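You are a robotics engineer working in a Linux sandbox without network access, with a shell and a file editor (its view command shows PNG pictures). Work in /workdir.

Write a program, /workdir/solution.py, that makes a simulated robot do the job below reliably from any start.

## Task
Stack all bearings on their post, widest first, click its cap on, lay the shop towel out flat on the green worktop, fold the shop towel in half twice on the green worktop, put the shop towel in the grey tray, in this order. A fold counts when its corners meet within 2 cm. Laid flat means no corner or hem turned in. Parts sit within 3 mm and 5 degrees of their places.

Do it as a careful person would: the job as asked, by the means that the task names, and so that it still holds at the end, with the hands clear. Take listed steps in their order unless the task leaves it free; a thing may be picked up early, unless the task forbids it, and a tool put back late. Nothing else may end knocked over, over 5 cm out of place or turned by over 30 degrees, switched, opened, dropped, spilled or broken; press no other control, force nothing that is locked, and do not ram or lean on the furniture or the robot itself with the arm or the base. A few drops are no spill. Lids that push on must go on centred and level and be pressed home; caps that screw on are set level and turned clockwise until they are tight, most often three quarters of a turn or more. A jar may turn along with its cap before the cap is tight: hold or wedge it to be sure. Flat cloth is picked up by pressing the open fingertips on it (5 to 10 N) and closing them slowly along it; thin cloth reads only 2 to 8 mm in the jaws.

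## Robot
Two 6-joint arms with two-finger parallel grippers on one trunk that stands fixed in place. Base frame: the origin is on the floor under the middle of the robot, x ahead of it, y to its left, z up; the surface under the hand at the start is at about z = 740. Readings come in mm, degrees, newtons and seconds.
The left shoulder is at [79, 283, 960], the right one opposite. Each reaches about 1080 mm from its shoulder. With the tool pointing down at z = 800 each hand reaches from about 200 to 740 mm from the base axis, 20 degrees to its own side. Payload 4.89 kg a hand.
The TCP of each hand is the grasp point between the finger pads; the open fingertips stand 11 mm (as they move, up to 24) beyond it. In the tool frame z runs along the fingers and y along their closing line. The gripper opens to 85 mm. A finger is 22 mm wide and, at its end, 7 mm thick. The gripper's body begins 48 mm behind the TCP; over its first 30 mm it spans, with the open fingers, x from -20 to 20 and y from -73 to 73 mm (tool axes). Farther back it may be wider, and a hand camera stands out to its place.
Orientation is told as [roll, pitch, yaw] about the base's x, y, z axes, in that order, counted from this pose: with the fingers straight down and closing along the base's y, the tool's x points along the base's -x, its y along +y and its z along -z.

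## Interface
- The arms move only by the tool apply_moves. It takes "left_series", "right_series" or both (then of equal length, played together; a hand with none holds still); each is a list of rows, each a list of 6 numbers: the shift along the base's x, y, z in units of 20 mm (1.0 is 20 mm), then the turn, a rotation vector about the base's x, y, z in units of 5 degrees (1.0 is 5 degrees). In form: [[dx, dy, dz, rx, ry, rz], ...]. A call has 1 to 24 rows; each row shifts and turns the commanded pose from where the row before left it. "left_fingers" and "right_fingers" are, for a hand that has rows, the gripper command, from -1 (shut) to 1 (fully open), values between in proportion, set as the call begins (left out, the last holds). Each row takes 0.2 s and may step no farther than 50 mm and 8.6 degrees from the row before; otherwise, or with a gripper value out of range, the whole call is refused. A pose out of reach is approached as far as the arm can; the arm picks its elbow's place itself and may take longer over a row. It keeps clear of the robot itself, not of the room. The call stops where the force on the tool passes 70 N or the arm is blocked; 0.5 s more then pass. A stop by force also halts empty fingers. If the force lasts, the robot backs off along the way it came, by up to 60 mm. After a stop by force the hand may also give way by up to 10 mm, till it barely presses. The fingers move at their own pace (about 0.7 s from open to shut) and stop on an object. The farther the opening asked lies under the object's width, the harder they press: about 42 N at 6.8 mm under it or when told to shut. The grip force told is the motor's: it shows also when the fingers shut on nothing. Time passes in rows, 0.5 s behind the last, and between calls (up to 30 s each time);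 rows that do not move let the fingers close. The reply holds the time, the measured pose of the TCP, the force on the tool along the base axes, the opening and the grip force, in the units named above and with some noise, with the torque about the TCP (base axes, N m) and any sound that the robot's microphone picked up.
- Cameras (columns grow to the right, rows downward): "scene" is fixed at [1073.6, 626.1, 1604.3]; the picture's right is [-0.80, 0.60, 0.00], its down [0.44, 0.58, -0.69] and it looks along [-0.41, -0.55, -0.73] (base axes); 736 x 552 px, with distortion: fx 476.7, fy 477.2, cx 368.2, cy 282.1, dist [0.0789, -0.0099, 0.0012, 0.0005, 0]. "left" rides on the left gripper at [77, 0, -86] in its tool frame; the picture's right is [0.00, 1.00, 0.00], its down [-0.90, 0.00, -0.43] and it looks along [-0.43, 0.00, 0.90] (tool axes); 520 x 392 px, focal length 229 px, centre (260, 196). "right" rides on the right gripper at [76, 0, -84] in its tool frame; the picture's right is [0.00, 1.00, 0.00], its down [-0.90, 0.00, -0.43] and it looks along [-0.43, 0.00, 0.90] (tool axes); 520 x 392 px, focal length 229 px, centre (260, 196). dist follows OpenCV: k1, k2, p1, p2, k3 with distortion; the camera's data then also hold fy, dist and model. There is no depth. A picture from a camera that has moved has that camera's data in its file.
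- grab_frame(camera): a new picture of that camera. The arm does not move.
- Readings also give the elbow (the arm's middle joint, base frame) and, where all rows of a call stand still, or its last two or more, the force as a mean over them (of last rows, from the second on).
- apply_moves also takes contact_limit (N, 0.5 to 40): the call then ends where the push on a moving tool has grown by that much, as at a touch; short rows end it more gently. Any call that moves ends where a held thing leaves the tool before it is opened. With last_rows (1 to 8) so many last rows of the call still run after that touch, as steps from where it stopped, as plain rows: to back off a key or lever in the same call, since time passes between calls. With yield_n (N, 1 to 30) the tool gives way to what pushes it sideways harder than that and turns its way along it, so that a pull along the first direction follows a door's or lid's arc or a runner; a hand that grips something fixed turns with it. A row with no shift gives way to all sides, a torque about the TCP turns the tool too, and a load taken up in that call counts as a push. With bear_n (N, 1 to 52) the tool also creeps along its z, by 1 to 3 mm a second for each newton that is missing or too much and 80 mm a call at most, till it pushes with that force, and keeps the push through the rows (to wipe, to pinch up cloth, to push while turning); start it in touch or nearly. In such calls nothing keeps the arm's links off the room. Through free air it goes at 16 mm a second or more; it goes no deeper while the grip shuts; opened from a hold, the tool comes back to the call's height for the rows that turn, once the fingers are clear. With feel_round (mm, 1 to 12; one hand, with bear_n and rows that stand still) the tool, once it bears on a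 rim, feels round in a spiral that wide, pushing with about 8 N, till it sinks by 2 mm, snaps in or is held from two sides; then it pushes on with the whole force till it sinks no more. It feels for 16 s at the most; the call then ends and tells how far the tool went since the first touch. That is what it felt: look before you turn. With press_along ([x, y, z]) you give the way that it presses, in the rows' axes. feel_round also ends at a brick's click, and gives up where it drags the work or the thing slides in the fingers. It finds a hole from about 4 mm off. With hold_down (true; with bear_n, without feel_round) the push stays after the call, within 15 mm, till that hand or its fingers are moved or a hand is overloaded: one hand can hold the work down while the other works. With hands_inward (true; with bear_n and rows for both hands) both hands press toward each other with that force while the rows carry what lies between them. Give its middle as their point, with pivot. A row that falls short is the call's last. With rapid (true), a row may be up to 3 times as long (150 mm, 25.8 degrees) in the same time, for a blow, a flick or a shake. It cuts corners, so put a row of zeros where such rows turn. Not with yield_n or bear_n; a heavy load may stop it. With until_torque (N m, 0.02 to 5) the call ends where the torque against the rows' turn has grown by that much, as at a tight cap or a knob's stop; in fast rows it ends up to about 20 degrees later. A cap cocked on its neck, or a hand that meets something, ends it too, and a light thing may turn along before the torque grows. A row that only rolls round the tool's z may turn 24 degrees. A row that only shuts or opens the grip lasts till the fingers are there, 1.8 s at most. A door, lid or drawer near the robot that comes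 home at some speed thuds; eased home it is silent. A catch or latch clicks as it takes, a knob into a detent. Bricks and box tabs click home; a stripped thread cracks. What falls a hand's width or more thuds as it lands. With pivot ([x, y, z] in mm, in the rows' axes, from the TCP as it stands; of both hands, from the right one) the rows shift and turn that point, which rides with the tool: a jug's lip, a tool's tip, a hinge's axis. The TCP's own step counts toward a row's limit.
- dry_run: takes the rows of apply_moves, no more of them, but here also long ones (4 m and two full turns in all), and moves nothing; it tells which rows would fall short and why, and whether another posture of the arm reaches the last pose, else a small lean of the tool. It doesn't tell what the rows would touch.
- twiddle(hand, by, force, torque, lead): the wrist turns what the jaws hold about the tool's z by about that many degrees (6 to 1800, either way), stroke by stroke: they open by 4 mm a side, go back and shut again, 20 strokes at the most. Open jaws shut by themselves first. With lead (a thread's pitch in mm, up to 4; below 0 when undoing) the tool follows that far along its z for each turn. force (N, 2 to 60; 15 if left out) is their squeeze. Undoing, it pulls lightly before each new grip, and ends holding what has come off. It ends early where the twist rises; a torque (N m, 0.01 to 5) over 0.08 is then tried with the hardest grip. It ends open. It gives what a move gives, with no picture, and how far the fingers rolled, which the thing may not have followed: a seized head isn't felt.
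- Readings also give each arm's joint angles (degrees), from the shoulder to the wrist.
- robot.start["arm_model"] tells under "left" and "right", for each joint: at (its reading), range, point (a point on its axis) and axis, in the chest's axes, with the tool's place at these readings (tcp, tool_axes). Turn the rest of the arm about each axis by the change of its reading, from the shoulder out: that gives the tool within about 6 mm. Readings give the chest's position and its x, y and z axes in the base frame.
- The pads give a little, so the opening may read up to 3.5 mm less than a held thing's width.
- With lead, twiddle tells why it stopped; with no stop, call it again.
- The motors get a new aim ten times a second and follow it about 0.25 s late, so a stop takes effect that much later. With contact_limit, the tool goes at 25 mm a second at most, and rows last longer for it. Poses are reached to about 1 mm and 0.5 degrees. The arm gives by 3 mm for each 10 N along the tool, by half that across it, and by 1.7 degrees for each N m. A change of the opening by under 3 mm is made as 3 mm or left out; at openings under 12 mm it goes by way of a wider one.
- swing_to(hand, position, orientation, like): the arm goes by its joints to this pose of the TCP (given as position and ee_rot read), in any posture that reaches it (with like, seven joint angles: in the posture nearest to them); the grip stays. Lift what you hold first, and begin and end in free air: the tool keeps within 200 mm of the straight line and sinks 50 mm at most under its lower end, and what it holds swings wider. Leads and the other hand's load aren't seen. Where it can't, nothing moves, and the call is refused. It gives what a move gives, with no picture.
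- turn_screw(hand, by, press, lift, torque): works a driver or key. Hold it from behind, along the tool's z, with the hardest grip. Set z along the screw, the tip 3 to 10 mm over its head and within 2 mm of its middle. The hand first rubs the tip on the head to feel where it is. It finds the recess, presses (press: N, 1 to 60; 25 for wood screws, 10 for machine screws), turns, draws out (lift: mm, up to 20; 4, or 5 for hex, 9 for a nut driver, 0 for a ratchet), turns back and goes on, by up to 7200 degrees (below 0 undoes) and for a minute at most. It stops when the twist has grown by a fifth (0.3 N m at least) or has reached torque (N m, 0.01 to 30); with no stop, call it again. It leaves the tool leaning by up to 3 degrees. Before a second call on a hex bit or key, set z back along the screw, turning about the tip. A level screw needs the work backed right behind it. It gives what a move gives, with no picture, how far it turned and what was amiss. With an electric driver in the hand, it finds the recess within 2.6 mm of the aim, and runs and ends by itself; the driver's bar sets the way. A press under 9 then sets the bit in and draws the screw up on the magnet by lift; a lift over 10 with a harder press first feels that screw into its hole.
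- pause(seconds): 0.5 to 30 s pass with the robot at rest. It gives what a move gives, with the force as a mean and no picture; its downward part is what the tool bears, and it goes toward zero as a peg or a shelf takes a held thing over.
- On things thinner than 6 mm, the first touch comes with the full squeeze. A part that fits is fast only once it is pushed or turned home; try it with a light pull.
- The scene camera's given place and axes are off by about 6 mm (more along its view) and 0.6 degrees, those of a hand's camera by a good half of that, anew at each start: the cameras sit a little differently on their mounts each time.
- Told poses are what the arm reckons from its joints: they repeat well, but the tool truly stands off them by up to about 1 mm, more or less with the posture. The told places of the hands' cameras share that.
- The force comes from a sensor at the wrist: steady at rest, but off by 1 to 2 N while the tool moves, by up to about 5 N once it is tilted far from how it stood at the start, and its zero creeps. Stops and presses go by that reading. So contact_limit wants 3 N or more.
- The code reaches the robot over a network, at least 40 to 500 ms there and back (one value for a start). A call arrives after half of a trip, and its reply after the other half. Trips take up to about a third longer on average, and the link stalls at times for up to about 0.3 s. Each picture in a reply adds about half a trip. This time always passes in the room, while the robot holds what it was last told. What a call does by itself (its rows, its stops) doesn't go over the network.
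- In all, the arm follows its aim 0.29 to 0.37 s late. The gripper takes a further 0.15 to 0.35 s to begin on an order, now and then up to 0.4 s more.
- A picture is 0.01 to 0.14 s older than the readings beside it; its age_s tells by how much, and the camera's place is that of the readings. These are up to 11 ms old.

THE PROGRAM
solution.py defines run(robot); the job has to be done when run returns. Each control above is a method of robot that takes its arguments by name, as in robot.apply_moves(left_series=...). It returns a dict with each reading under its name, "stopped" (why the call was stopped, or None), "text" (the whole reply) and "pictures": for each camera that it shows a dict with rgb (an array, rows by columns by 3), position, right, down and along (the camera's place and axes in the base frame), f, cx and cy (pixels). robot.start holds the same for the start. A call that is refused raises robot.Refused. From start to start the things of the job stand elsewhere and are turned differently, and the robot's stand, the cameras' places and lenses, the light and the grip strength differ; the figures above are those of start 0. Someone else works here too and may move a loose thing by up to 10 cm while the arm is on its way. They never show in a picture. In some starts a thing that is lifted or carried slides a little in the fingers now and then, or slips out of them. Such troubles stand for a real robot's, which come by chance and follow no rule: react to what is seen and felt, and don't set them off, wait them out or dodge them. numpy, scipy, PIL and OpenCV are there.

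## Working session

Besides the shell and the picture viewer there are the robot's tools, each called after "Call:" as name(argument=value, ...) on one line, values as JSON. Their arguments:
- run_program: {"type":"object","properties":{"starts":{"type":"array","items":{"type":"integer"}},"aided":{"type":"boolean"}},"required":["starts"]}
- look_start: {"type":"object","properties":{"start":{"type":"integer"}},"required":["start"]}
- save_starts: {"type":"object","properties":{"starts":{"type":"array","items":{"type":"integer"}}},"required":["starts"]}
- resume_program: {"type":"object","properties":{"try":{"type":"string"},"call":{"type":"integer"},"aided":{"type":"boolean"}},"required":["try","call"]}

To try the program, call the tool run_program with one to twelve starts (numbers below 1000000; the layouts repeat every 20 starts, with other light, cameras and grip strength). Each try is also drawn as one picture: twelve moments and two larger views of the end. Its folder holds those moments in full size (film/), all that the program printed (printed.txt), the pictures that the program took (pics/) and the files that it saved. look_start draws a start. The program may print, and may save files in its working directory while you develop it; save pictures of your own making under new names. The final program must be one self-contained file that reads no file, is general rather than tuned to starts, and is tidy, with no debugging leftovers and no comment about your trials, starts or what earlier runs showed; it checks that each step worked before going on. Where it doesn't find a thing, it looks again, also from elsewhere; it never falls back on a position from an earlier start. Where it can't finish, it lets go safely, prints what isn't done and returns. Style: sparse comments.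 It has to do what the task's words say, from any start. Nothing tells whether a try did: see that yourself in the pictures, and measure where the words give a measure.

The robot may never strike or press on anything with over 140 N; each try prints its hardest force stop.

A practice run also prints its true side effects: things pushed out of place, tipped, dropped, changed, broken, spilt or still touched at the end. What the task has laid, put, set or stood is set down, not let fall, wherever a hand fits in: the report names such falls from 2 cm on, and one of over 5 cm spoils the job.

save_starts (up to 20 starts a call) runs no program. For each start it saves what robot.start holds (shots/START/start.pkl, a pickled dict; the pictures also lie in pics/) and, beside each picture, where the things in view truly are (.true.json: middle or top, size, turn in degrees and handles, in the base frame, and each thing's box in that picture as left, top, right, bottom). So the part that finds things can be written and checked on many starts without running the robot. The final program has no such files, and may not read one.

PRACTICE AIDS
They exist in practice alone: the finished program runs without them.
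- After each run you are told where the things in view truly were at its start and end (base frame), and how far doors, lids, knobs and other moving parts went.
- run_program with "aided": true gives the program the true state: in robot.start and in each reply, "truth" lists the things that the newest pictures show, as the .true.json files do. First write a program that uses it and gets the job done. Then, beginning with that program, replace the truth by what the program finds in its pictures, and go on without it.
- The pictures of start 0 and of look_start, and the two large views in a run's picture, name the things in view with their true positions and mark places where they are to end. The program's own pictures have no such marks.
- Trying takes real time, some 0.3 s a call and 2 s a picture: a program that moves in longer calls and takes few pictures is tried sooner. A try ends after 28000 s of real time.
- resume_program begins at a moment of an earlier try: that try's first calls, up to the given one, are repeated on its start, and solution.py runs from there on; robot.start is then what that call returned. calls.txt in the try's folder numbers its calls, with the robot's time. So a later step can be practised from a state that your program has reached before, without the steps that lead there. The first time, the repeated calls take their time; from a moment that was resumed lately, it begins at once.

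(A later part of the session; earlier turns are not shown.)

```bash
cd /workdir; cat src/p0* src/p1* src/p2*
```

```text
"""Stack the bearings, cap the post, then flatten, fold and put away the shop towel."""
import itertools
from types import SimpleNamespace as Item

import cv2
import numpy as np
from scipy import ndimage
from scipy.optimize import least_squares, linear_sum_assignment
from scipy.signal import fftconvolve
from scipy.spatial.transform import Rotation

HANDS = ("left", "right")
SIDE = {"left": 1, "right": -1}
WIDE_OPEN = dict.fromkeys(HANDS, 85)
FINGERS_DOWN = np.diag([-1.0, 1.0, -1.0])
UP = np.array([0.0, 0.0, 1.0])
TOP = 740.0


class Unfinished(Exception):
    """A step of the job cannot be completed."""


def norm(v):
    return float(np.linalg.norm(v))


def unit(v):
    return np.asarray(v, float) / max(norm(v), 1e-9)


def wrap(angle, period=360.0):
    return (angle + period / 2) % period - period / 2


def heading(v):
    return float(np.degrees(np.arctan2(v[1], v[0])))


def direction(angle):
    return np.array([np.cos(np.radians(angle)), np.sin(np.radians(angle))])


def perp(v):
    return np.array([-v[1], v[0]])


def scatter(points):
    return max(norm(a - b) for a, b in itertools.combinations(points, 2))


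def pose(xy, z, yaw=0.0, pitch=0.0, roll=0.0):
    return np.array([xy[0], xy[1], z, roll, pitch, yaw], float)


def axes(p):
    return Rotation.from_euler("xyz", p[3:], degrees=True).as_matrix() @ FINGERS_DOWN


def oriented(position, tool, yaw):
    """The pose with these tool axes, its yaw counted near a given one."""
    angles = Rotation.from_matrix(tool @ FINGERS_DOWN).as_euler("xyz", degrees=True)
    return np.r_[position, angles[:2], yaw + wrap(angles[2] - yaw)]


def placed(p, grasped, point):
    """The pose moved so that a point given in the tool frame comes to a place."""
    return np.r_[point - axes(p) @ grasped, p[3:]]


def slant(normal):
    return float(np.degrees(np.arccos(np.clip(normal[2], -1, 1))))


def shifted(p, dx=0.0, dy=0.0, dz=0.0):
    return p + np.array([dx, dy, dz, 0, 0, 0])


def at_height(p, z):
    return shifted(p, dz=z - p[2])


def eased(n):
    t = np.arange(1, n + 1) / n
    return t - 0.7 * np.sin(2 * np.pi * t) / (2 * np.pi)


def tip_reach(opening):
    """How far the fingertips stand beyond the TCP; they swing on 57 mm links."""
    return 57 * np.sqrt(1 - (opening / 114 - 0.105) ** 2) - 32.7


def tips(p, opening=0.0):
    return p[:3] + tip_reach(opening) * axes(p)[:, 2]


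def by_tips(xy, z, yaw, pitch=0.0, roll=0.0):
    """The pose that brings the shut fingertips to a point."""
    p = pose(xy, z, yaw, pitch, roll)
    return shifted(p, *(-tip_reach(0) * axes(p)[:, 2]))


def backed(p, distance):
    return shifted(p, *(-distance * axes(p)[:, 2]))


def turned(v, angle):
    return v[0] * direction(angle) + v[1] * direction(angle + 90)


# Balls that wrap a hand above its fingers: middles in the tool frame, and radii.
HAND_BALLS = np.array([(0, 0, -15, 22), (0, 48, -62, 27), (0, -48, -62, 27), (0, 0, -110, 48), (0, 0, -170, 50),
                       (0, 0, -230, 55), (50, 0, -110, 25), (77, 0, -92, 27)], float)


def balls(p):
    return p[:3] + HAND_BALLS[:, :3] @ axes(p).T


def hands_apart(left, right):
    gaps = np.linalg.norm(balls(left)[:, None] - balls(right), axis=-1) - HAND_BALLS[:, 3:] - HAND_BALLS[:, 3]
    return gaps.min() > 6


class Rig:
    """The two arms, driven by absolute poses [x, y, z, roll, pitch, yaw]."""

    def __init__(self, robot):
        self.robot = robot
        self.state = robot.start
        self.sounds = ""
        self.mount = {hand: np.zeros(6) for hand in HANDS}
        self.gain = {hand: np.ones(3) for hand in HANDS}

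    def pose(self, hand):
        p = np.array([*self.state[hand + "_position"], *self.state[hand + "_ee_rot"]], float)
        arm = -SIDE[hand] * self.state[hand + "_joint angles"][0]
        p[5] = arm + wrap(p[5] - arm)
        return p

    def opening(self, hand):
        return self.state[hand + "_opening"]

    def force(self, hand):
        return np.array(self.state.get(hand + "_mean force", self.state[hand + "_ft_force"]), float)

    @staticmethod
    def neutral_yaw(hand, xy):
        """The yaw at which the wrist is in the middle of its travel."""
        arm = np.asarray(xy[:2]) - (60, 420 * SIDE[hand])
        return heading(arm) + SIDE[hand] * np.degrees(np.arcsin(min(0.9, 127 / norm(arm))))

    def rows(self, ways, step, turn):
        """Rows that take each hand through its poses, all hands in step."""
        ways = {hand: [self.pose(hand), *np.atleast_2d(way)] for hand, way in ways.items()}
        rows = {hand: [] for hand in ways}
        for k in range(len(next(iter(ways.values()))) - 1):
            legs = [way[k + 1] - way[k] for way in ways.values()]
            n = int(max(np.ceil(max(norm(d[:3]) / step, 1.15 * norm(d[3:]) / turn, 1)) for d in legs))
            for hand, way in ways.items():
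                points = np.linspace(way[k], way[k + 1], n + 1)
                    twist = Rotation.from_matrix(axes(b) @ axes(a).T).as_rotvec(degrees=True)
                    rows[hand].append([float(v) for v in (*(b[:3] - a[:3]) / 20, *twist / 5)])
        return rows

    def play(self, rows, fingers=None, **options):
        count = len(next(iter(rows.values())))
        for first in range(0, count, 24):
            call = {hand + "_series": series[first:first + 24] for hand, series in rows.items()}
            for hand, opening in (fingers or {}).items():
                call[hand + "_fingers"] = float(np.clip(opening / 42.5 - 1, -1, 1))
            self.state = self.robot.apply_moves(**call, **options)
            self.sounds += str(self.state.get("heard", ""))
            dbg_move(self, rows, fingers, options)
            if self.state["stopped"]:
                return False
        return True

    def move(self, ways, fingers=None, step=48.0, turn=8.4, **options):
        """True unless the move was stopped on the way."""
        return self.play(self.rows(ways, step, turn), fingers, **options)

    def travel(self, ways, fingers=None):
        """A brisk move through free air; True if every hand got there."""
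        self.move(ways, fingers, step=70.0, turn=18.0, rapid=True)
        return self.arrived(ways)

    def follow(self, ways):
        """Moves along paths to their ends, even if a hand loses its load on the way."""
        for _ in range(3):
            self.move(ways)
            if self.arrived(ways):
                return True
            gone = np.argmin(sum(np.linalg.norm(np.array(way) - self.pose(hand), axis=1) for hand, way in ways.items()))
            ways = {hand: way[min(gone + 1, len(way) - 1):] for hand, way in ways.items()}
        return False

    def arrived(self, ways, within=8.0):
        return all(norm(self.pose(hand) - np.atleast_2d(way)[-1]) < within for hand, way in ways.items())

    def stay(self, hands, rows=1, fingers=None, **options):
        return self.play({hand: [[0.0] * 6] * rows for hand in hands}, fingers, **options)

    def grip(self, fingers, **options):
        return self.stay(fingers, 1, fingers, **options)

    def reaches(self, ways):
        """Whether the arms could follow these poses, clear of each other."""
        legs = len(np.atleast_2d(next(iter(ways.values()))))
        left, right = (np.vstack([self.pose(hand), ways.get(hand, [self.pose(hand)] * legs)]) for hand in HANDS)
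        for k, t in itertools.product(range(legs), (0.25, 0.5, 0.75, 1.0)):
            if not hands_apart(left[k] + t * (left[k + 1] - left[k]), right[k] + t * (right[k + 1] - right[k])):
                dbg("   hands meet", k, t)
                return False
        for step, turn in ((150, 45), (300, 90), (900, 170)):
            rows = self.rows(ways, step, turn)
            if len(next(iter(rows.values()))) <= max(24, legs):
                break
        try:
            reply = self.robot.dry_run(**{hand + "_series": series for hand, series in rows.items()})
        except self.robot.Refused:
            return False
        dbg_if("fall short" in reply["text"], "   dry:", reply["text"][:170])
        return "fall short" not in reply["text"]

    def calibrate(self, hand):
        """Finds how the hand's camera sits and sees colours, unless that is known; the fingers must be fully open."""
        if not self.mount[hand].any():
            view = self.look(hand)
            self.mount[hand] = view.mount_error()
            self.gain[hand] *= view.balance()

    def look(self, hand):
        reply = self.robot.grab_frame(camera=hand)
        dbg_truth(reply)
        picture = reply["pictures"][hand]
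        rgb = np.clip(picture["rgb"] * self.gain[hand] + 0.5, 0, 255).astype(np.uint8)
        return View({**picture, "rgb": rgb}, self.pose(hand), self.opening(hand)).remounted(self.mount[hand])


# Edges of a finger pad in the tool frame: their ends, and the side that looks brighter.
PAD_EDGES = (((11.2, 43.95, -23), (11.2, 43.95, 8), (0, 1, 0)),
             ((11.2, 49.17, -23), (11.2, 49.17, -3), (0, -1, 0)),
             ((11.2, 45.2, -26.45), (11.2, 48.0, -26.45), (0, 0, 1)),
             ((-7, 42.5, 10.72), (7, 42.5, 10.72), (0, 0, 1)),
             ((-10.48, 42.5, -20), (-10.48, 42.5, 6), (-1, 0, 0)))
# Half of the open gripper's outline in its camera's picture, from the middle column.
GRIPPER = np.array([(0, 350), (-68, 350), (-66, 215), (-108, 215), (-160, 276), (-262, 294), (-262, 400)])
WORKTOP_GREEN = (0.79, 1.0, 0.8)


def slope(image, pixels, normals):
    """How much an image rises over one pixel along the normals."""
    ends = [pixels + way * normals for way in (0.5, -0.5)]
    high, low = (ndimage.map_coordinates(image, [p[..., 1], p[..., 0]], order=3, mode="nearest", prefilter=False)
                 for p in ends)
    return high - low


class View:
    """A picture from a hand camera, with the geometry to go between pixels and the base frame."""

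    def __init__(self, picture, tool, opening):
        self.picture, self.tool, self.opening = picture, tool, opening
        self.rgb = np.asarray(picture["rgb"])
        self.cache = None
        self.free = np.pad(np.full(np.subtract(self.rgb.shape[:2], 2), 255, np.uint8), 1)
        cv2.fillPoly(self.free, [np.vstack([GRIPPER, GRIPPER[::-1] * (-1, 1)]) + (260, 0)], 0)
        self.focal = np.array([picture["f"], picture.get("fy", picture["f"])], float)
        self.centre = np.array([picture["cx"], picture["cy"]], float) - 0.5
        self.origin = np.array(picture["position"], float)
        self.frame = np.array([picture["right"], picture["down"], picture["along"]], float)

    def remounted(self, mount):
        """The same picture for a camera shifted (mm) and turned (degrees) in its own axes."""
        view = View(self.picture, self.tool, self.opening)
        view.origin = view.origin + mount[:3] @ view.frame
        view.frame = Rotation.from_rotvec(mount[3:], degrees=True).as_matrix().T @ view.frame
        return view

    def mount_error(self):
        """How the camera sits on its mount, from the edges of the fully open finger pads in the picture."""
        points, along, brighter = [], [], []
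        for mirror in (np.array([1, 1, 1]), np.array([1, -1, 1])):
            for a, b, normal in PAD_EDGES:
                for point in np.linspace(a, b, 7):
                    points.append(self.tool[:3] + axes(self.tool) @ (point * mirror))
                    along.append(axes(self.tool) @ (unit(np.subtract(b, a)) * mirror))
                    brighter.append(axes(self.tool) @ (normal * mirror))
        points = np.array(points)
        pixels = self.project(points)
        normals = np.array([unit(perp(t)) for t in self.project(points + along) - pixels])
        normals *= np.sign(((self.project(points + brighter) - pixels) * normals).sum(1))[:, None]
        grey = cv2.GaussianBlur(self.rgb.astype(np.float32).mean(-1), (0, 0), 0.7)
        shifts = np.array(list(itertools.product(range(-20, 21), repeat=2)))
        for finger in np.split(np.arange(len(points)), 2):
            fits = np.clip(slope(grey, pixels[finger] + shifts[:, None], normals[finger]), -8, 8).sum(1)
            pixels[finger] += shifts[fits.argmax()]
        mount = np.zeros(6)
        for reach in (2.5, 1.5, 1.5):
            steps = np.arange(-reach, reach + 0.01, 0.05)
            profile = slope(grey, pixels[:, None] + steps[:, None] * normals[:, None], normals[:, None])
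            peak = profile.argmax(1)
            clear = (peak > 0) & (peak < len(steps) - 1) & (profile.max(1) > 2.5)
            seen = pixels + steps[peak][:, None] * normals

            def misfit(m):
                off = ((self.remounted(m).project(points) - seen) * normals).sum(1)
                return np.r_[off[clear] / 0.4, m / (2.5, 2.5, 4.5, 0.22, 0.22, 0.22)]

            mount = least_squares(misfit, mount, loss="soft_l1").x
            pixels = self.remounted(mount).project(points)
        return mount * (clear.mean() > 0.75)

    def balance(self):
        """Gains of red, green and blue that give the worktop its usual colour."""
        green = greens(self.rgb) & (self.free > 0)
        if green.mean() < 0.03:
            return np.ones(3)
        gain = np.array(WORKTOP_GREEN) / np.median(self.rgb[green], 0)
        return gain / gain.mean()

    def project(self, points):
        local = (np.asarray(points, float) - self.origin) @ self.frame.T
        return self.centre + self.focal * local[..., :2] / np.maximum(local[..., 2:], 1e-3)

    def on_plane(self, pixels, z):
        flat = (np.asarray(pixels, float) - self.centre) / self.focal
        rays = np.concatenate([flat, np.ones_like(flat[..., :1])], -1) @ self.frame
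        return self.origin + rays * ((z - self.origin[2]) / np.minimum(rays[..., 2:], -1e-3))

    def hide(self, point, radius):
        """Leaves a held thing out of the picture."""
        size = radius * self.focal[0] / norm(point - self.origin)
        cv2.circle(self.free, [int(v) for v in self.project(point)], int(size), 0, -1)
        self.cache = None

    def tones(self):
        """Smoothed logarithms of the colours; not a number where the gripper is in the way."""
        if self.cache is None:
            self.cache = np.log(cv2.GaussianBlur(self.rgb.astype(np.float32), (0, 0), 0.6) + 30)
            self.cache[self.free == 0] = np.nan
        return self.cache

    def sample(self, points, image=None, mode=cv2.INTER_LINEAR):
        pixels = np.clip(self.project(points), -9, 2000).astype(np.float32)
        return cv2.remap(self.rgb if image is None else image, pixels[..., 0], pixels[..., 1], mode, None, cv2.BORDER_REPLICATE)


class Plan:
    """A top view of a level plane, put together from views; rows run along x, columns along y."""

    def __init__(self, views, low, high, z, scale=1.0):
        self.low, self.scale = np.array(low, float), scale
        grid = np.meshgrid(*(np.arange(a, b, scale) for a, b in zip(low, high)), indexing="ij")
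        points = np.stack([*grid, np.full(grid[0].shape, float(z))], -1).astype(np.float32)
        total = np.zeros(points.shape, np.float32)
        weight = np.zeros(points.shape[:2], np.float32)
        for view in views:
            fade = np.clip(cv2.distanceTransform(view.free, cv2.DIST_L2, 3) / 12, 0, 1)
            near = (300 / np.linalg.norm(points - view.origin, axis=-1)) ** 24
            share = (view.sample(points, fade) ** 3 * near).astype(np.float32)
            total += share[..., None] * view.sample(points, mode=cv2.INTER_CUBIC)
            weight += share
        self.seen = weight > 1e-20
        self.rgb = total / np.maximum(weight, 1e-20)[..., None]

    def place(self, cells):
        return self.low + np.asarray(cells, float) * self.scale

    def cell(self, xy):
        return (np.asarray(xy, float) - self.low) / self.scale

    def values(self, image, xy):
        cells = self.cell(xy)
        return ndimage.map_coordinates(image, [cells[..., 0], cells[..., 1]], order=1, output=float)

    def outline(self, mask):
        contours = cv2.findContours(mask.astype(np.uint8), cv2.RETR_EXTERNAL, cv2.CHAIN_APPROX_NONE)[0]
        return self.place(max(contours, key=cv2.contourArea)[:, 0, ::-1])


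def chroma(rgb, blur=1.0):
    """Red against green, green against blue (both as shares of the brightness), and the brightness."""
    f = cv2.GaussianBlur(np.asarray(rgb, np.float32), (0, 0), blur)
    light = f.sum(-1) + 15
    return (f[..., 0] - f[..., 1]) / light, (f[..., 1] - f[..., 2]) / light, light / 3


def greens(rgb):
    red, yellow, _ = chroma(rgb)
    return (yellow - red > 0.07) & (red < -0.015) & (yellow > 0.01)


def morph(mask, operation, size):
    disc = cv2.getStructuringElement(cv2.MORPH_ELLIPSE, (int(size) | 1, int(size) | 1))
    return cv2.morphologyEx(mask.astype(np.uint8), operation, disc) > 0


def largest(mask):
    labels, count = ndimage.label(mask)
    if count == 0:
        return mask
    return labels == 1 + np.argmax(np.bincount(labels.ravel())[1:])


def rectangle(points):
    """The smallest rectangle round the points: middle, unit axes (the first nearest to x), sides."""
    centre, sides, angle = cv2.minAreaRect(np.asarray(points, np.float32))
    first = direction(wrap(angle, 90))
    if abs(first @ direction(angle)) < 0.7:
        sides = sides[::-1]
    return Item(centre=np.array(centre), axes=np.array([first, perp(first)]), sides=np.array(sides))


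def edge_strength(view, points, normals, reach=0.0):
    """The colour step across runs of four points of each guessed outline; not a number where hidden."""
    half = max(reach, 0.8 * norm(points[0].mean(0) - view.origin) / view.focal[0])
    step = view.sample(points + half * normals, view.tones()) - view.sample(points - half * normals, view.tones())
    return np.sqrt(np.linalg.norm(step.reshape(len(points), -1, 4, 3).mean(2), axis=-1))


def support(strengths):
    """The mean strength along each guess, lower where little of it is seen."""
    strengths = np.hstack(strengths)
    return np.nansum(strengths, 1) / np.maximum(np.isfinite(strengths).sum(1), 24)


def climb(score, start, spread, rounds=12, count=150):
    """A random search that closes in on the best guess; gives it and its score."""
    chance = np.random.default_rng(0)
    middle, cloud = np.array(start, float), np.diag(np.square(spread)) + 1e-9
    best = middle
    for _ in range(rounds):
        guesses = np.vstack([best, middle, chance.multivariate_normal(middle, cloud, count, check_valid="ignore")])
        values = score(guesses)
        good = guesses[np.argsort(-values)[:count // 12]]
        cloud = 0.25 * cloud + 0.75 * (good - middle).T @ (good - middle) / len(good)
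        middle, best = good.mean(0), good[0]
    return best, float(values.max())
```

```bash
cd /workdir; cat src/p5* src/p6* src/p7*
```

```text
TOWEL = 400.0
CHECK = 50.0
STRIPE = 5.0


def cloth_mask(plan):
    """The largest patch of red checks, with the pale stripes along its hems."""
    red, yellow, light = chroma(plan.rgb)
    core = morph((red > 0.075) & (yellow < 0.55 * red) & plan.seen, cv2.MORPH_OPEN, 5)
    core = ndimage.binary_fill_holes(largest(morph(core, cv2.MORPH_CLOSE, 17)))
    if not core.any():
        return core
    rim = morph(core, cv2.MORPH_DILATE, 13) & (red > -0.005) & (yellow < np.maximum(0.085, 0.8 * red)) & plan.seen
    rim &= (red > 0.03) | (light > np.median(light[core]))
    return ndimage.binary_fill_holes(largest(morph(core | rim, cv2.MORPH_OPEN, 3)))


class Cloth:
    """The towel's outline in a plan, and the corners that lie free on the worktop."""

    def __init__(self, plan):
        self.plan, self.mask = plan, cloth_mask(plan)
        self.found = self.whole = self.mask.sum() > 0.04 * TOWEL ** 2
        if not self.found:
            return
        self.whole = plan.seen[morph(self.mask, cv2.MORPH_DILATE, 7)].all() and not (
            self.mask[[0, -1]].any() or self.mask[:, [0, -1]].any())
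        self.points = plan.place(np.argwhere(self.mask))
        self.centre = self.points.mean(0)
        self.cover = len(self.points) / TOWEL ** 2
        self.box = rectangle(plan.outline(self.mask))
        self.fill = len(self.points) / self.box.sides.prod()
        self.edge = self.evenly(plan.outline(self.mask))
        self.stripes = self.paleness()
        self.corners = self.free_corners()
        self.frame = [self.box_corner(*signs) for signs in ((-1, -1), (-1, 1), (1, 1), (1, -1))]
        self.sides = [norm(a.tip - b.tip) for a, b in zip(self.frame, self.frame[1:] + self.frame[:1])]

    def paleness(self):
        """A mix of red and green in which towel and worktop are equally dark and the stripes stand out."""
        rgb = cv2.GaussianBlur(self.plan.rgb, (0, 0), 0.8)
        beside = morph(self.mask, cv2.MORPH_DILATE, 25) & ~self.mask & self.plan.seen
        contrast = np.median(rgb[self.mask], 0) - np.median(rgb[beside], 0)
        mix = np.clip(contrast[0] / max(-contrast[1], 1.0), 1.0, 4.0)
        return np.log(rgb[..., 0] + mix * rgb[..., 1] + 20)

    @staticmethod
    def evenly(outline):
        """The outline smoothed, anticlockwise, one point a millimetre."""
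        if cv2.contourArea(outline.astype(np.float32), True) < 0:
            outline = outline[::-1]
        outline = ndimage.gaussian_filter1d(outline, 1.2, axis=0, mode="wrap")
        closed = np.vstack([outline, outline[:1]])
        run = np.r_[0, np.cumsum(np.linalg.norm(np.diff(closed, axis=0), axis=1))]
        at = np.arange(0, run[-1], 1.0)
        return np.stack([np.interp(at, run, closed[:, k]) for k in (0, 1)], 1)

    def around(self, point, radius=35):
        """The way into the cloth from a point of its outline, and the share of cloth about it."""
        near = self.points[np.linalg.norm(self.points - point, axis=1) < radius]
        return unit(near.mean(0) - point), len(near) / (np.pi * radius ** 2)

    def box_corner(self, *signs):
        """Where the two hems near a corner of the box would meet, and how far the cloth falls short of it."""
        inward = -np.array(signs)[:, None] * self.box.axes
        rough = self.box.centre - self.box.sides / 2 @ inward
        local = (self.edge - rough) @ inward.T
        lines = []
        for k in (0, 1):
            hem = self.edge[(local[:, k] > 38) & (local[:, k] < 140) & (local[:, 1 - k] < np.minimum(local[:, k], 50))]
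            if len(hem) < 40:
                return Item(tip=rough, hems=inward, inward=unit(inward.sum(0)), end=rough, blunt=np.inf)
            line = cv2.fitLine(hem.astype(np.float32), cv2.DIST_L1, 0, 0.01, 0.01).ravel().astype(float)
            lines.append((line[2:], line[:2] * np.sign(line[:2] @ inward[k])))
        (a, u), (b, v) = lines
        tip = a + u * np.linalg.lstsq(np.c_[u, -v], b - a, rcond=None)[0][0]
        end = self.edge[np.linalg.norm(self.edge - tip, axis=1).argmin()]
        blunt = norm(end - tip) * (self.plan.values(self.mask * 1.0, tip[None])[0] < 0.5)
        return Item(tip=tip, hems=np.array([u, v]), inward=unit(u + v), end=end, blunt=blunt)

    def free_corners(self):
        edge, n = self.edge, len(self.edge)
        ahead, behind = np.roll(edge, -25, 0) - edge, np.roll(edge, 25, 0) - edge
        angle = (np.degrees(np.arctan2(behind[:, 1], behind[:, 0]) - np.arctan2(ahead[:, 1], ahead[:, 0]))) % 360
        corners = []
        for k in np.flatnonzero((angle == ndimage.minimum_filter1d(angle, 31, mode="wrap")) & (angle < 125)):
            lines, bent = [], 0.0
            for way in (1, -1):
                arm = edge[(k + way * np.arange(6, 38)) % n]
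                along = np.linalg.svd(arm - arm.mean(0))[2][0]
                along = along * np.sign(along @ (arm[-1] - arm[0]))
                lines.append((arm.mean(0), along))
                bent = max(bent, float(np.std((arm - arm.mean(0)) @ perp(along))))
            (a, u), (b, v) = lines
            skew = abs(np.degrees(np.arcsin(np.clip(u @ v, -1, 1))))
            if skew > 28 or bent > 2.5:
                continue
            tip = a + u * np.linalg.solve(np.c_[u, -v], b - a)[0]
            blunt = norm(tip - edge[k])
            match, lined = self.pattern(tip, u, v)
            quality = match - 0.008 * skew - 0.08 * bent - 0.03 * max(0.0, blunt - 3)
            corners.append(Item(tip=tip, hems=(u, v), inward=unit(u + v), kind=sum(lined) % 2, quality=quality))
        return sorted(corners, key=lambda c: -c.quality)

    def pattern(self, tip, u, v):
        """How well the checks fit a true corner here, and which of its hems carry a stripe."""
        s = np.arange(1.5, 64.0)
        patch = tip + s[:, None, None] * u + s[None, :, None] * v
        valid = self.plan.values(self.mask.astype(np.float32), patch) > 0.99
        if valid.mean() < 0.5:
            return 0.0, (0, 0)
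        seen = self.plan.values(self.stripes, patch)
        seen = seen - ndimage.gaussian_filter(seen * valid, 9) / (ndimage.gaussian_filter(valid * 1.0, 9) + 1e-6)
        seen = seen[valid] - seen[valid].mean()
        best = (0.0, (0, 0))
        for lined in itertools.product((0, 1), repeat=2):
            for slack in itertools.product((-2.0, 0.0, 2.0), repeat=2):
                bands = []
                for has, off in zip(lined, slack):
                    middles = (STRIPE / 2 + 0.5, CHECK + 2 + off) if has else (CHECK - 1 + off,)
                    bands.append(sum(np.exp(-0.5 * ((s - m) / 2.6) ** 2) for m in middles))
                model = np.maximum(bands[0][:, None], bands[1][None, :])[valid]
                best = max(best, (float(unit(model - model.mean()) @ unit(seen)), lined))
        return best

    def top_corner(self, corner):
        """Where the checks of the uppermost layer put its corner, near a given one."""
        offsets, across, lines = np.arange(-24.0, 25), np.arange(26.0, 116, 3), []
        for u, v in (corner.hems, corner.hems[::-1]):
            slopes = np.linspace(-0.12, 0.12, 9)
            depth = offsets[:, None, None, None] + slopes[:, None, None] * across + np.array([[CHECK + 1], [2 * CHECK + 1]])
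            on, before, behind = (self.plan.values(self.stripes, corner.tip + (depth[..., None] + aside) * u + across[:, None] * v)
                                  for aside in (0, -7, 7))
            fit = (on - np.maximum(before, behind)).mean((2, 3))
            best, slope_index = np.unravel_index(fit.argmax(), fit.shape)
            lines.append(offsets[best] + slopes[slope_index] * 35)
        return corner.tip + np.array(lines) @ corner.hems


def middle_of_side(view, point, inward, z):
    """Where the towel's middle stripe meets its outline, near a guess, as a close view shows it; or None."""
    plan, along = Plan([view], point - 110, point + 110, z), perp(inward)
    offsets, depths = np.arange(-22, 22.1, 0.5), np.arange(14.0, 60, 2)[:, None]
    green = np.log(cv2.GaussianBlur(plan.rgb[..., 1], (0, 0), 0.8) + 20)
    on, before, behind = (np.array([plan.values(green, point + (offsets[:, None, None] + stripe + aside) * along + depths * inward)
                                    for stripe in (-CHECK, 0, CHECK)]) for aside in (0, -7, 7))
    fit = (on - np.maximum(before, behind)).mean((0, 2))
    stripe, steps = point + offsets[fit.argmax()] * along, np.arange(-30.0, 30)
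    inside = plan.values(cloth_mask(plan) * 1.0, stripe + steps[:, None, None] * inward + np.c_[-25:26:5] * along).mean(1) > 0.5
    dbg("   stripe", offsets[fit.argmax()], fit.max() * 100, steps[inside.argmax()])
    return stripe + steps[inside.argmax()] * inward if fit.max() > 0.1 and inside[-1] and not inside[0] else None
LAYER = 1.4
HOVER = 150.0
TOUCH = TOP + tip_reach(0)
SQUARE = np.array([(1, 1), (1, -1), (-1, -1), (-1, 1)])
PARK = {"left": pose((430, 470), 1050), "right": pose((430, -520), 1050)}


def hold_at(point, inward, depth=19.0, width=44.0, layers=1, kind=None, worth=0.0):
    """A pinch at the towel's outline: one finger just outside it, the other pushing cloth against it."""
    return Item(point=point, inward=inward, xy=point + depth * inward, width=width, layers=layers, kind=kind,
                worth=worth, step=(layers - 0.6) * LAYER * (depth < width / 2))


class ClothHands:
    """What the two hands do with cloth."""

    def __init__(self, rig, bench):
        self.rig, self.bench = rig, bench

    @property
    def spot(self):
        """Where the open towel is to lie."""
        return self.bench.place_for(max(425, self.bench.front + 25) + TOWEL / 2, TOWEL / 2 * SQUARE)

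    def rise(self, hands=HANDS):
        low = {hand: at_height(p, TOUCH + HOVER) for hand in hands if (p := self.rig.pose(hand))[2] < TOUCH + HOVER - 12}
        if low:
            self.rig.follow({hand: [p] for hand, p in low.items()})

    def go(self, poses, openings=None):
        """Up above the post, then across."""
        self.rise(poses)
        return self.rig.travel(poses, openings)

    def glide(self, ends, rows):
        """Moves from pose to pose in a number of rows, starting and ending gently."""
        starts = {hand: self.rig.pose(hand) for hand in ends}
        return self.rig.follow({h: starts[h] + eased(rows)[:, None] * (p - starts[h]) for h, p in ends.items()})

    def survey(self, layers=1, place=None, views=()):
        """The towel as seen from above, with any views already taken; if it is not all in sight, the worktop is searched."""
        rig, bench = self.rig, self.bench
        x, y = self.spot if place is None else place
        views, z = list(views), bench.floor((x, y)) + 0.6 + LAYER * layers
        for stand in pose((max(x - 70, 380), y), 1090, pitch=8), pose((min(x + 190, 760), y), 1070, pitch=5):
            self.go({"left": PARK["left"], "right": stand}, WIDE_OPEN)
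            views.append(rig.look("right"))
        bench.find_tray(views)
        cloth = Cloth(Plan(views, (bench.front - 20, y - 330), (x + 380, y + 330), z))
        if not cloth.whole:
            views += overview(rig)
            half = bench.worktop.sides / 2 + 20
            cloth = Cloth(Plan(views, bench.worktop.centre - half, bench.worktop.centre + half, z))
        dbg_views("survey", views, spot=(x, y), front=bench.front, mount=rig.mount, z=z)
        dbg_towel("survey")
        if not cloth.found:
            raise Unfinished("the towel is not in sight")
        dbg("survey", _COUNT["survey"], rig.state["clock"], cloth.cover, cloth.fill, np.round(cloth.sides), np.array([c.blunt for c in cloth.frame]), cloth.box.centre, heading(cloth.box.axes[0]), bench.clearance(cloth.edge).min())
        dbg_cloth(cloth)
        return cloth

    def stances(self, hand, hold, later=0.0):
        """Poses for a pinch, the outer finger lower by the cloth's thickness; first the one that suits a later turn."""
        middle = self.rig.neutral_yaw(hand, hold.xy) - later / 2
        yaw = middle + wrap(heading(hold.inward) + 90 - middle, 180)
        lean = np.degrees(hold.step / (hold.width + 7))
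        poses = [pose(hold.xy, self.bench.floor(hold.xy) + tip_reach(0), y, roll=lean * (direction(y + 90) @ hold.inward))
                 for y in (yaw, yaw - 180 * np.sign(yaw - middle))]
        return [p for p in poses if abs(p[5] - middle) + abs(later) / 2 < 172 and self.bench.clear(p, hold.width)]

    def arrange(self, holds, later=None, sequel=None):
        """Poses for taking the holds such that the arms can also follow the sequel, or None."""
        options = [self.stances(hand, hold, (later or {}).get(hand, 0.0)) for hand, hold in holds.items()]
        for choice in itertools.product(*options):
            poses = dict(zip(holds, choice))
            after = sequel(poses) if sequel else dict.fromkeys(poses, ())
            if after and self.rig.reaches({hand: [shifted(p, dz=HOVER), p, *after[hand]] for hand, p in poses.items()}):
                return poses
        return None

    def hover(self, poses, openings):
        return self.go({hand: shifted(p, dz=HOVER) for hand, p in poses.items()}, openings)

    def pinch(self, holds, poses, attempts=2):
        """From above, presses the fingertips on the cloth and shuts them; True if every hand has cloth."""
        rig, todo = self.rig, dict(poses)
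        for attempt in range(attempts):
            widths = {hand: holds[hand].width + 8 * attempt for hand in todo}
            near = {h: shifted(p, dz=4 + LAYER * holds[h].layers + tip_reach(widths[h]) - tip_reach(0)) for h, p in todo.items()}
            rig.move({hand: shifted(p, dz=22) for hand, p in near.items()}, widths, step=32)
            rig.move(near, step=8, contact_limit=14)
            rig.stay(todo, 6, bear_n=8)
            if any(rig.pose(hand)[2] > p[2] + 22 for hand, p in todo.items()):
                return False
            rig.stay(todo, 3, dict.fromkeys(todo, 0), bear_n=8)
            rig.move({hand: shifted(p, dz=14) for hand, p in todo.items()}, dict.fromkeys(todo, 0), step=8)
            todo = {h: shifted(p, *(3 * holds[h].inward)) for h, p in todo.items() if not self.has_cloth(h)}
            if not todo:
                return True
        return False

    def has_cloth(self, hand):
        return self.rig.opening(hand) > 0.95

    def let_go(self, hands, opening=32):
        self.rig.grip(dict.fromkeys(hands, opening))
        self.rise(hands)

    def smooth(self, corner, layers=1):
        """With one fingertip, strokes a corner outward just above the cloth and pats it down."""
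        rig, straight = self.rig, unit(corner.tip - corner.end - 8 * corner.inward)
        hands = sorted(HANDS, key=lambda hand: -SIDE[hand] * straight[1])
        for hand, swerve, width in itertools.product(hands, (0, 25, -25), (60, -60)):
            out = turned(straight, swerve)
            end = corner.tip - 13 * straight
            back = -max(42, 2 * corner.blunt + 14) * out
            hold = hold_at(end, -np.sign(width) * out, abs(width) / 2 + 3.5, abs(width))
            hold.step = 11.0
            poses = self.arrange({hand: hold}, sequel=lambda p: {hand: [shifted(p[hand], *back)]})
            if not poses:
                continue
            low = shifted(poses[hand], dz=hold.step / 2 + tip_reach(hold.width) - tip_reach(0) + 3.2 + layers * LAYER)
            dbg("smooth", corner.tip, corner.blunt, hand, swerve, width)
            if self.hover({hand: shifted(low, *back)}, {hand: hold.width}):
                if rig.move({hand: [shifted(low, *back, dz=dz) for dz in (40, 10, 0)]}) and rig.move({hand: low}, step=10):
                    rig.stay([hand], 3, bear_n=3, press_along=DOWN)
                rig.move({hand: [shifted(low, dz=dz) for dz in (6, 30)]})
                self.go({hand: PARK[hand]})
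            return True
        return False


def is_open(cloth):
    return cloth.cover > 0.9 and min(cloth.sides) > 0.92 * TOWEL and max(cloth.sides) < 1.05 * TOWEL


def is_flat(cloth):
    return (is_open(cloth) and cloth.cover > 0.95 and min(cloth.sides) > 0.955 * TOWEL
            and all(corner.blunt < 9.5 for corner in cloth.frame))


class Spreader(ClothHands):
    """Lays the towel out flat: takes it by two points, stretches it in the air and draws it out, till it is."""

    def __init__(self, rig, bench):
        super().__init__(rig, bench)
        self.chance = np.random.default_rng(1)
        self.placed, self.released = [], []
        self.doubt = 0.05

    def holds(self, cloth):
        """Places to take the towel by: its corners, as far as they are known, and points of its outline."""
        corners = [hold_at(c.tip, c.inward, kind=c.kind, worth=min(c.quality, 0.7) / 0.7)
                   for c in cloth.corners if c.quality > 0.36]
        if is_open(cloth):
            sure = [any(norm(hold.point - c.tip) < 20 for hold in corners) for c in cloth.frame]
            return [hold_at(c.end, c.inward, kind=k % 2, worth=max(0.0, 0.7 - c.blunt / 35) + 0.3 * sure[k])
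                    for k, c in enumerate(cloth.frame)], []
        for place, kind in self.placed:
            near = cloth.edge[np.linalg.norm(cloth.edge - place, axis=1) < 45]
            if len(near) and all(norm(c.point - place) > 60 for c in corners):
                point = min(near[::3], key=lambda p: cloth.around(p)[1])
                corners.append(hold_at(point, cloth.around(point)[0], 22, 50, kind=kind, worth=0.6))
        others = []
        for point in cloth.edge[::20]:
            inward, share = cloth.around(point)
            if share < 0.53 and all(norm(c.point - point) > 70 for c in corners):
                others.append(hold_at(point, inward, 22, 54, worth=0.5 - share))
        return corners, others

    def pairs(self, cloth):
        """Holds for the left and the right hand, and whether they turn the towel over; the most promising first."""
        corners, others = self.holds(cloth)
        rated, luck = [], self.chance.normal(0, self.doubt)
        for a, b in itertools.combinations(corners + others, 2):
            chord, hem = b.xy - a.xy, a.kind is not None and b.kind is not None
            if norm(chord) < 150 or hem and (a.kind == b.kind or norm(chord) > TOWEL + 10):
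                continue
            rating = a.worth + b.worth + min(norm(chord), 330) / 400
            rating -= 1.2 * (sum(any(norm(hold.xy - place) < 60 for place in self.released) for hold in (a, b)) == 2)
            if a.kind is not None:
                rating += 2.0 if hem else 0.8 * min(abs(unit(chord) @ perp(unit(cloth.centre - a.xy))), 0.55) / 0.55
            for left, right in ((a, b), (b, a)):
                across = unit(left.xy - right.xy)
                flips = (cloth.centre - left.xy) @ perp(across) < 0
                if across[1] > -0.35:
                    bonus = 0.25 * across[1] + flips * (0.7 * hem + luck) + self.chance.normal(0, 0.05)
                    rated.append((rating + bonus, {"left": left, "right": right}, flips))
        return [entry[1:] for entry in sorted(rated, key=lambda r: -r[0])]

    @staticmethod
    def turns(holds, flips):
        """How far each wrist turns between taking the towel and laying it out."""
        chord = holds["left"].xy - holds["right"].xy
        slants = {hand: wrap(heading(hold.inward) - heading(chord) + 90) for hand, hold in holds.items()}
        return {hand: wrap(90 - heading(chord)) - 2 * angle * (flips and abs(angle) < 70) for hand, angle in slants.items()}

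    def abreast(self, centre, z, span, angle, yaws):
        """Poses of the hands at the ends of a chord that points from the right hand to the left."""
        poses = {}
        for hand, yaw in yaws.items():
            xy = centre + SIDE[hand] * span / 2 * direction(angle)
            middle = self.rig.neutral_yaw(hand, xy)
            poses[hand] = pose(xy, z, np.clip(yaw, middle - 168, middle + 168))
        return poses

    def lifting(self, poses, turns):
        """The way from a pinch up to where the towel hangs free, across the place for it."""
        chord = (poses["left"] - poses["right"])[:2]
        start, angle, span = (poses["left"] + poses["right"])[:2] / 2, heading(chord), norm(chord)
        aloft, slack = self.spot - (150, 0), max(min(span, 300), 0.8 * span)
        path = [self.abreast(start + t * (aloft - start), TOUCH + 14 + min(1.0, 0.25 + t) * (TOWEL + 6),
                             span + t * (slack - span), angle + t * wrap(90 - angle),
                             {hand: poses[hand][5] + t * turns[hand] for hand in HANDS}) for t in np.r_[0, eased(10)]]
        return {hand: [p[hand] for p in path] for hand in HANDS}

    def laying(self, span, yaws):
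        """The way that draws the hanging towel out, away from the robot; it is shallow where the hem lands."""
        end = self.spot + (TOWEL / 2 - 24, 0)
        path = [self.abreast(end - ((1 - t) * (TOWEL + 60), 0),
                             TOUCH + np.interp(t, (0, 0.03, 0.27, 0.98), (TOWEL + 20, TOWEL + 2, TOWEL - 52, 14)),
                             min(span, np.interp(t, (0.45, 0.8), (span, TOWEL + 10))), 90, yaws) for t in np.r_[0, eased(22)]]
        return {hand: [p[hand] for p in path] for hand in yaws}

    def choose(self, cloth):
        """Holds, poses and wrist turns for spreading; one hand alone if the towel is folded or too far for the other."""
        folded = cloth.cover < 0.62 and cloth.fill > 0.87 and self.chance.random() < 0.8
        for holds, flips in [] if folded else self.pairs(cloth)[:16]:
            turns = self.turns(holds, flips)

            def sequel(poses):
                up = self.lifting(poses, turns)
                down = self.laying(350, {hand: poses[hand][5] + turns[hand] for hand in HANDS})
                return {hand: [up[hand][5], up[hand][-1], down[hand][0], down[hand][-1]] for hand in HANDS}

            poses = self.arrange(holds, turns, sequel)
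            if poses:
                dbg("spread", [(h.xy.round(), h.kind, round(float(h.worth), 2)) for h in holds.values()], np.round(list(turns.values())), flips)
                return holds, poses, turns
        top_layer = [hold_at(c.end, c.inward, 75, 64, 3) for c in cloth.frame]
        by_outline = sorted(itertools.chain(*self.holds(cloth)), key=lambda hold: -hold.worth)[:8]
        for hold, hand in itertools.product(top_layer + by_outline if folded else by_outline + top_layer, HANDS[::-1]):
            poses = self.arrange({hand: hold})
            if poses:
                dbg("spread alone", hand, hold.xy.round(), folded)
                return {hand: hold}, poses, {hand: -poses[hand][5]}
        raise Unfinished("the towel is out of reach")

    def stretch(self):
        """Draws the hands apart till the cloth is taut."""
        ends = {hand: self.rig.pose(hand) for hand in HANDS}
        chord = (ends["left"] - ends["right"])[:2]
        extra = (1.4 * TOWEL - norm(chord)) / 2 * unit(chord)
        self.rig.move({hand: shifted(p, *(SIDE[hand] * extra)) for hand, p in ends.items()}, step=6, contact_limit=3.5)

    def spread(self, cloth):
        rig = self.rig
        holds, poses, turns = self.choose(cloth)
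        self.placed, self.released = [], []
        self.doubt = min(self.doubt + 0.12, 0.9)
        if not self.hover(poses, {hand: hold.width for hand, hold in holds.items()}):
            return
        self.pinch(holds, poses, 3)
        if any(map(self.has_cloth, holds)):
            if len(holds) == 2:
                rig.follow(self.lifting(poses, turns))
            else:
                self.glide({hand: shifted(p, dz=TOWEL + 20) for hand, p in poses.items()}, 10)
        if len(holds) == 2 and all(map(self.has_cloth, holds)):
            self.stretch()
        holding = [hand for hand in holds if self.has_cloth(hand)]
        span = norm((rig.pose("left") - rig.pose("right"))[:2]) - 8 if len(holding) == 2 else 0.0
        dbg("   taut", span, holding)
        if len(holding) == 1:
            self.go({hand: PARK[hand] for hand in HANDS if hand not in holding}, None)
        if holding:
            path = self.laying(span, {hand: poses[hand][5] + turns[hand] for hand in holding})
            self.glide({hand: way[0] for hand, way in path.items()}, 7)
            rig.follow({hand: way[:1] * 2 + way for hand, way in path.items()})
            self.released = [rig.pose(hand)[:2] for hand in holding]
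            known = [hand for hand in holding if holds[hand].kind is not None and self.has_cloth(hand)]
            self.placed = [(rig.pose(hand)[:2] + (12, 12 * SIDE[hand]), holds[hand].kind) for hand in known if len(known) == 1]
        self.let_go(holds)

    def in_place(self, cloth):
        return (is_open(cloth) and self.bench.clearance(cloth.edge).min() > -12
                and norm(cloth.box.centre - self.spot) < 60 and abs(heading(cloth.box.axes[0])) < 12)

    def flatten(self, tries):
        """Gives the towel as it lies flat."""
        for _ in range(tries):
            cloth = self.survey()
            for pinched, limit in ((self.released, 6.0), ((), 9.5)):
                rough = [c for c in cloth.frame if c.blunt > limit or any(norm(c.tip - place) < 70 for place in pinched)]
                if rough and self.in_place(cloth):
                    self.go(PARK)
                    for corner in rough:
                        self.smooth(corner)
                    cloth = self.survey()
            if self.in_place(cloth) and is_flat(cloth):
                return cloth
            self.spread(cloth)
        raise Unfinished("the towel does not lie flat")
```

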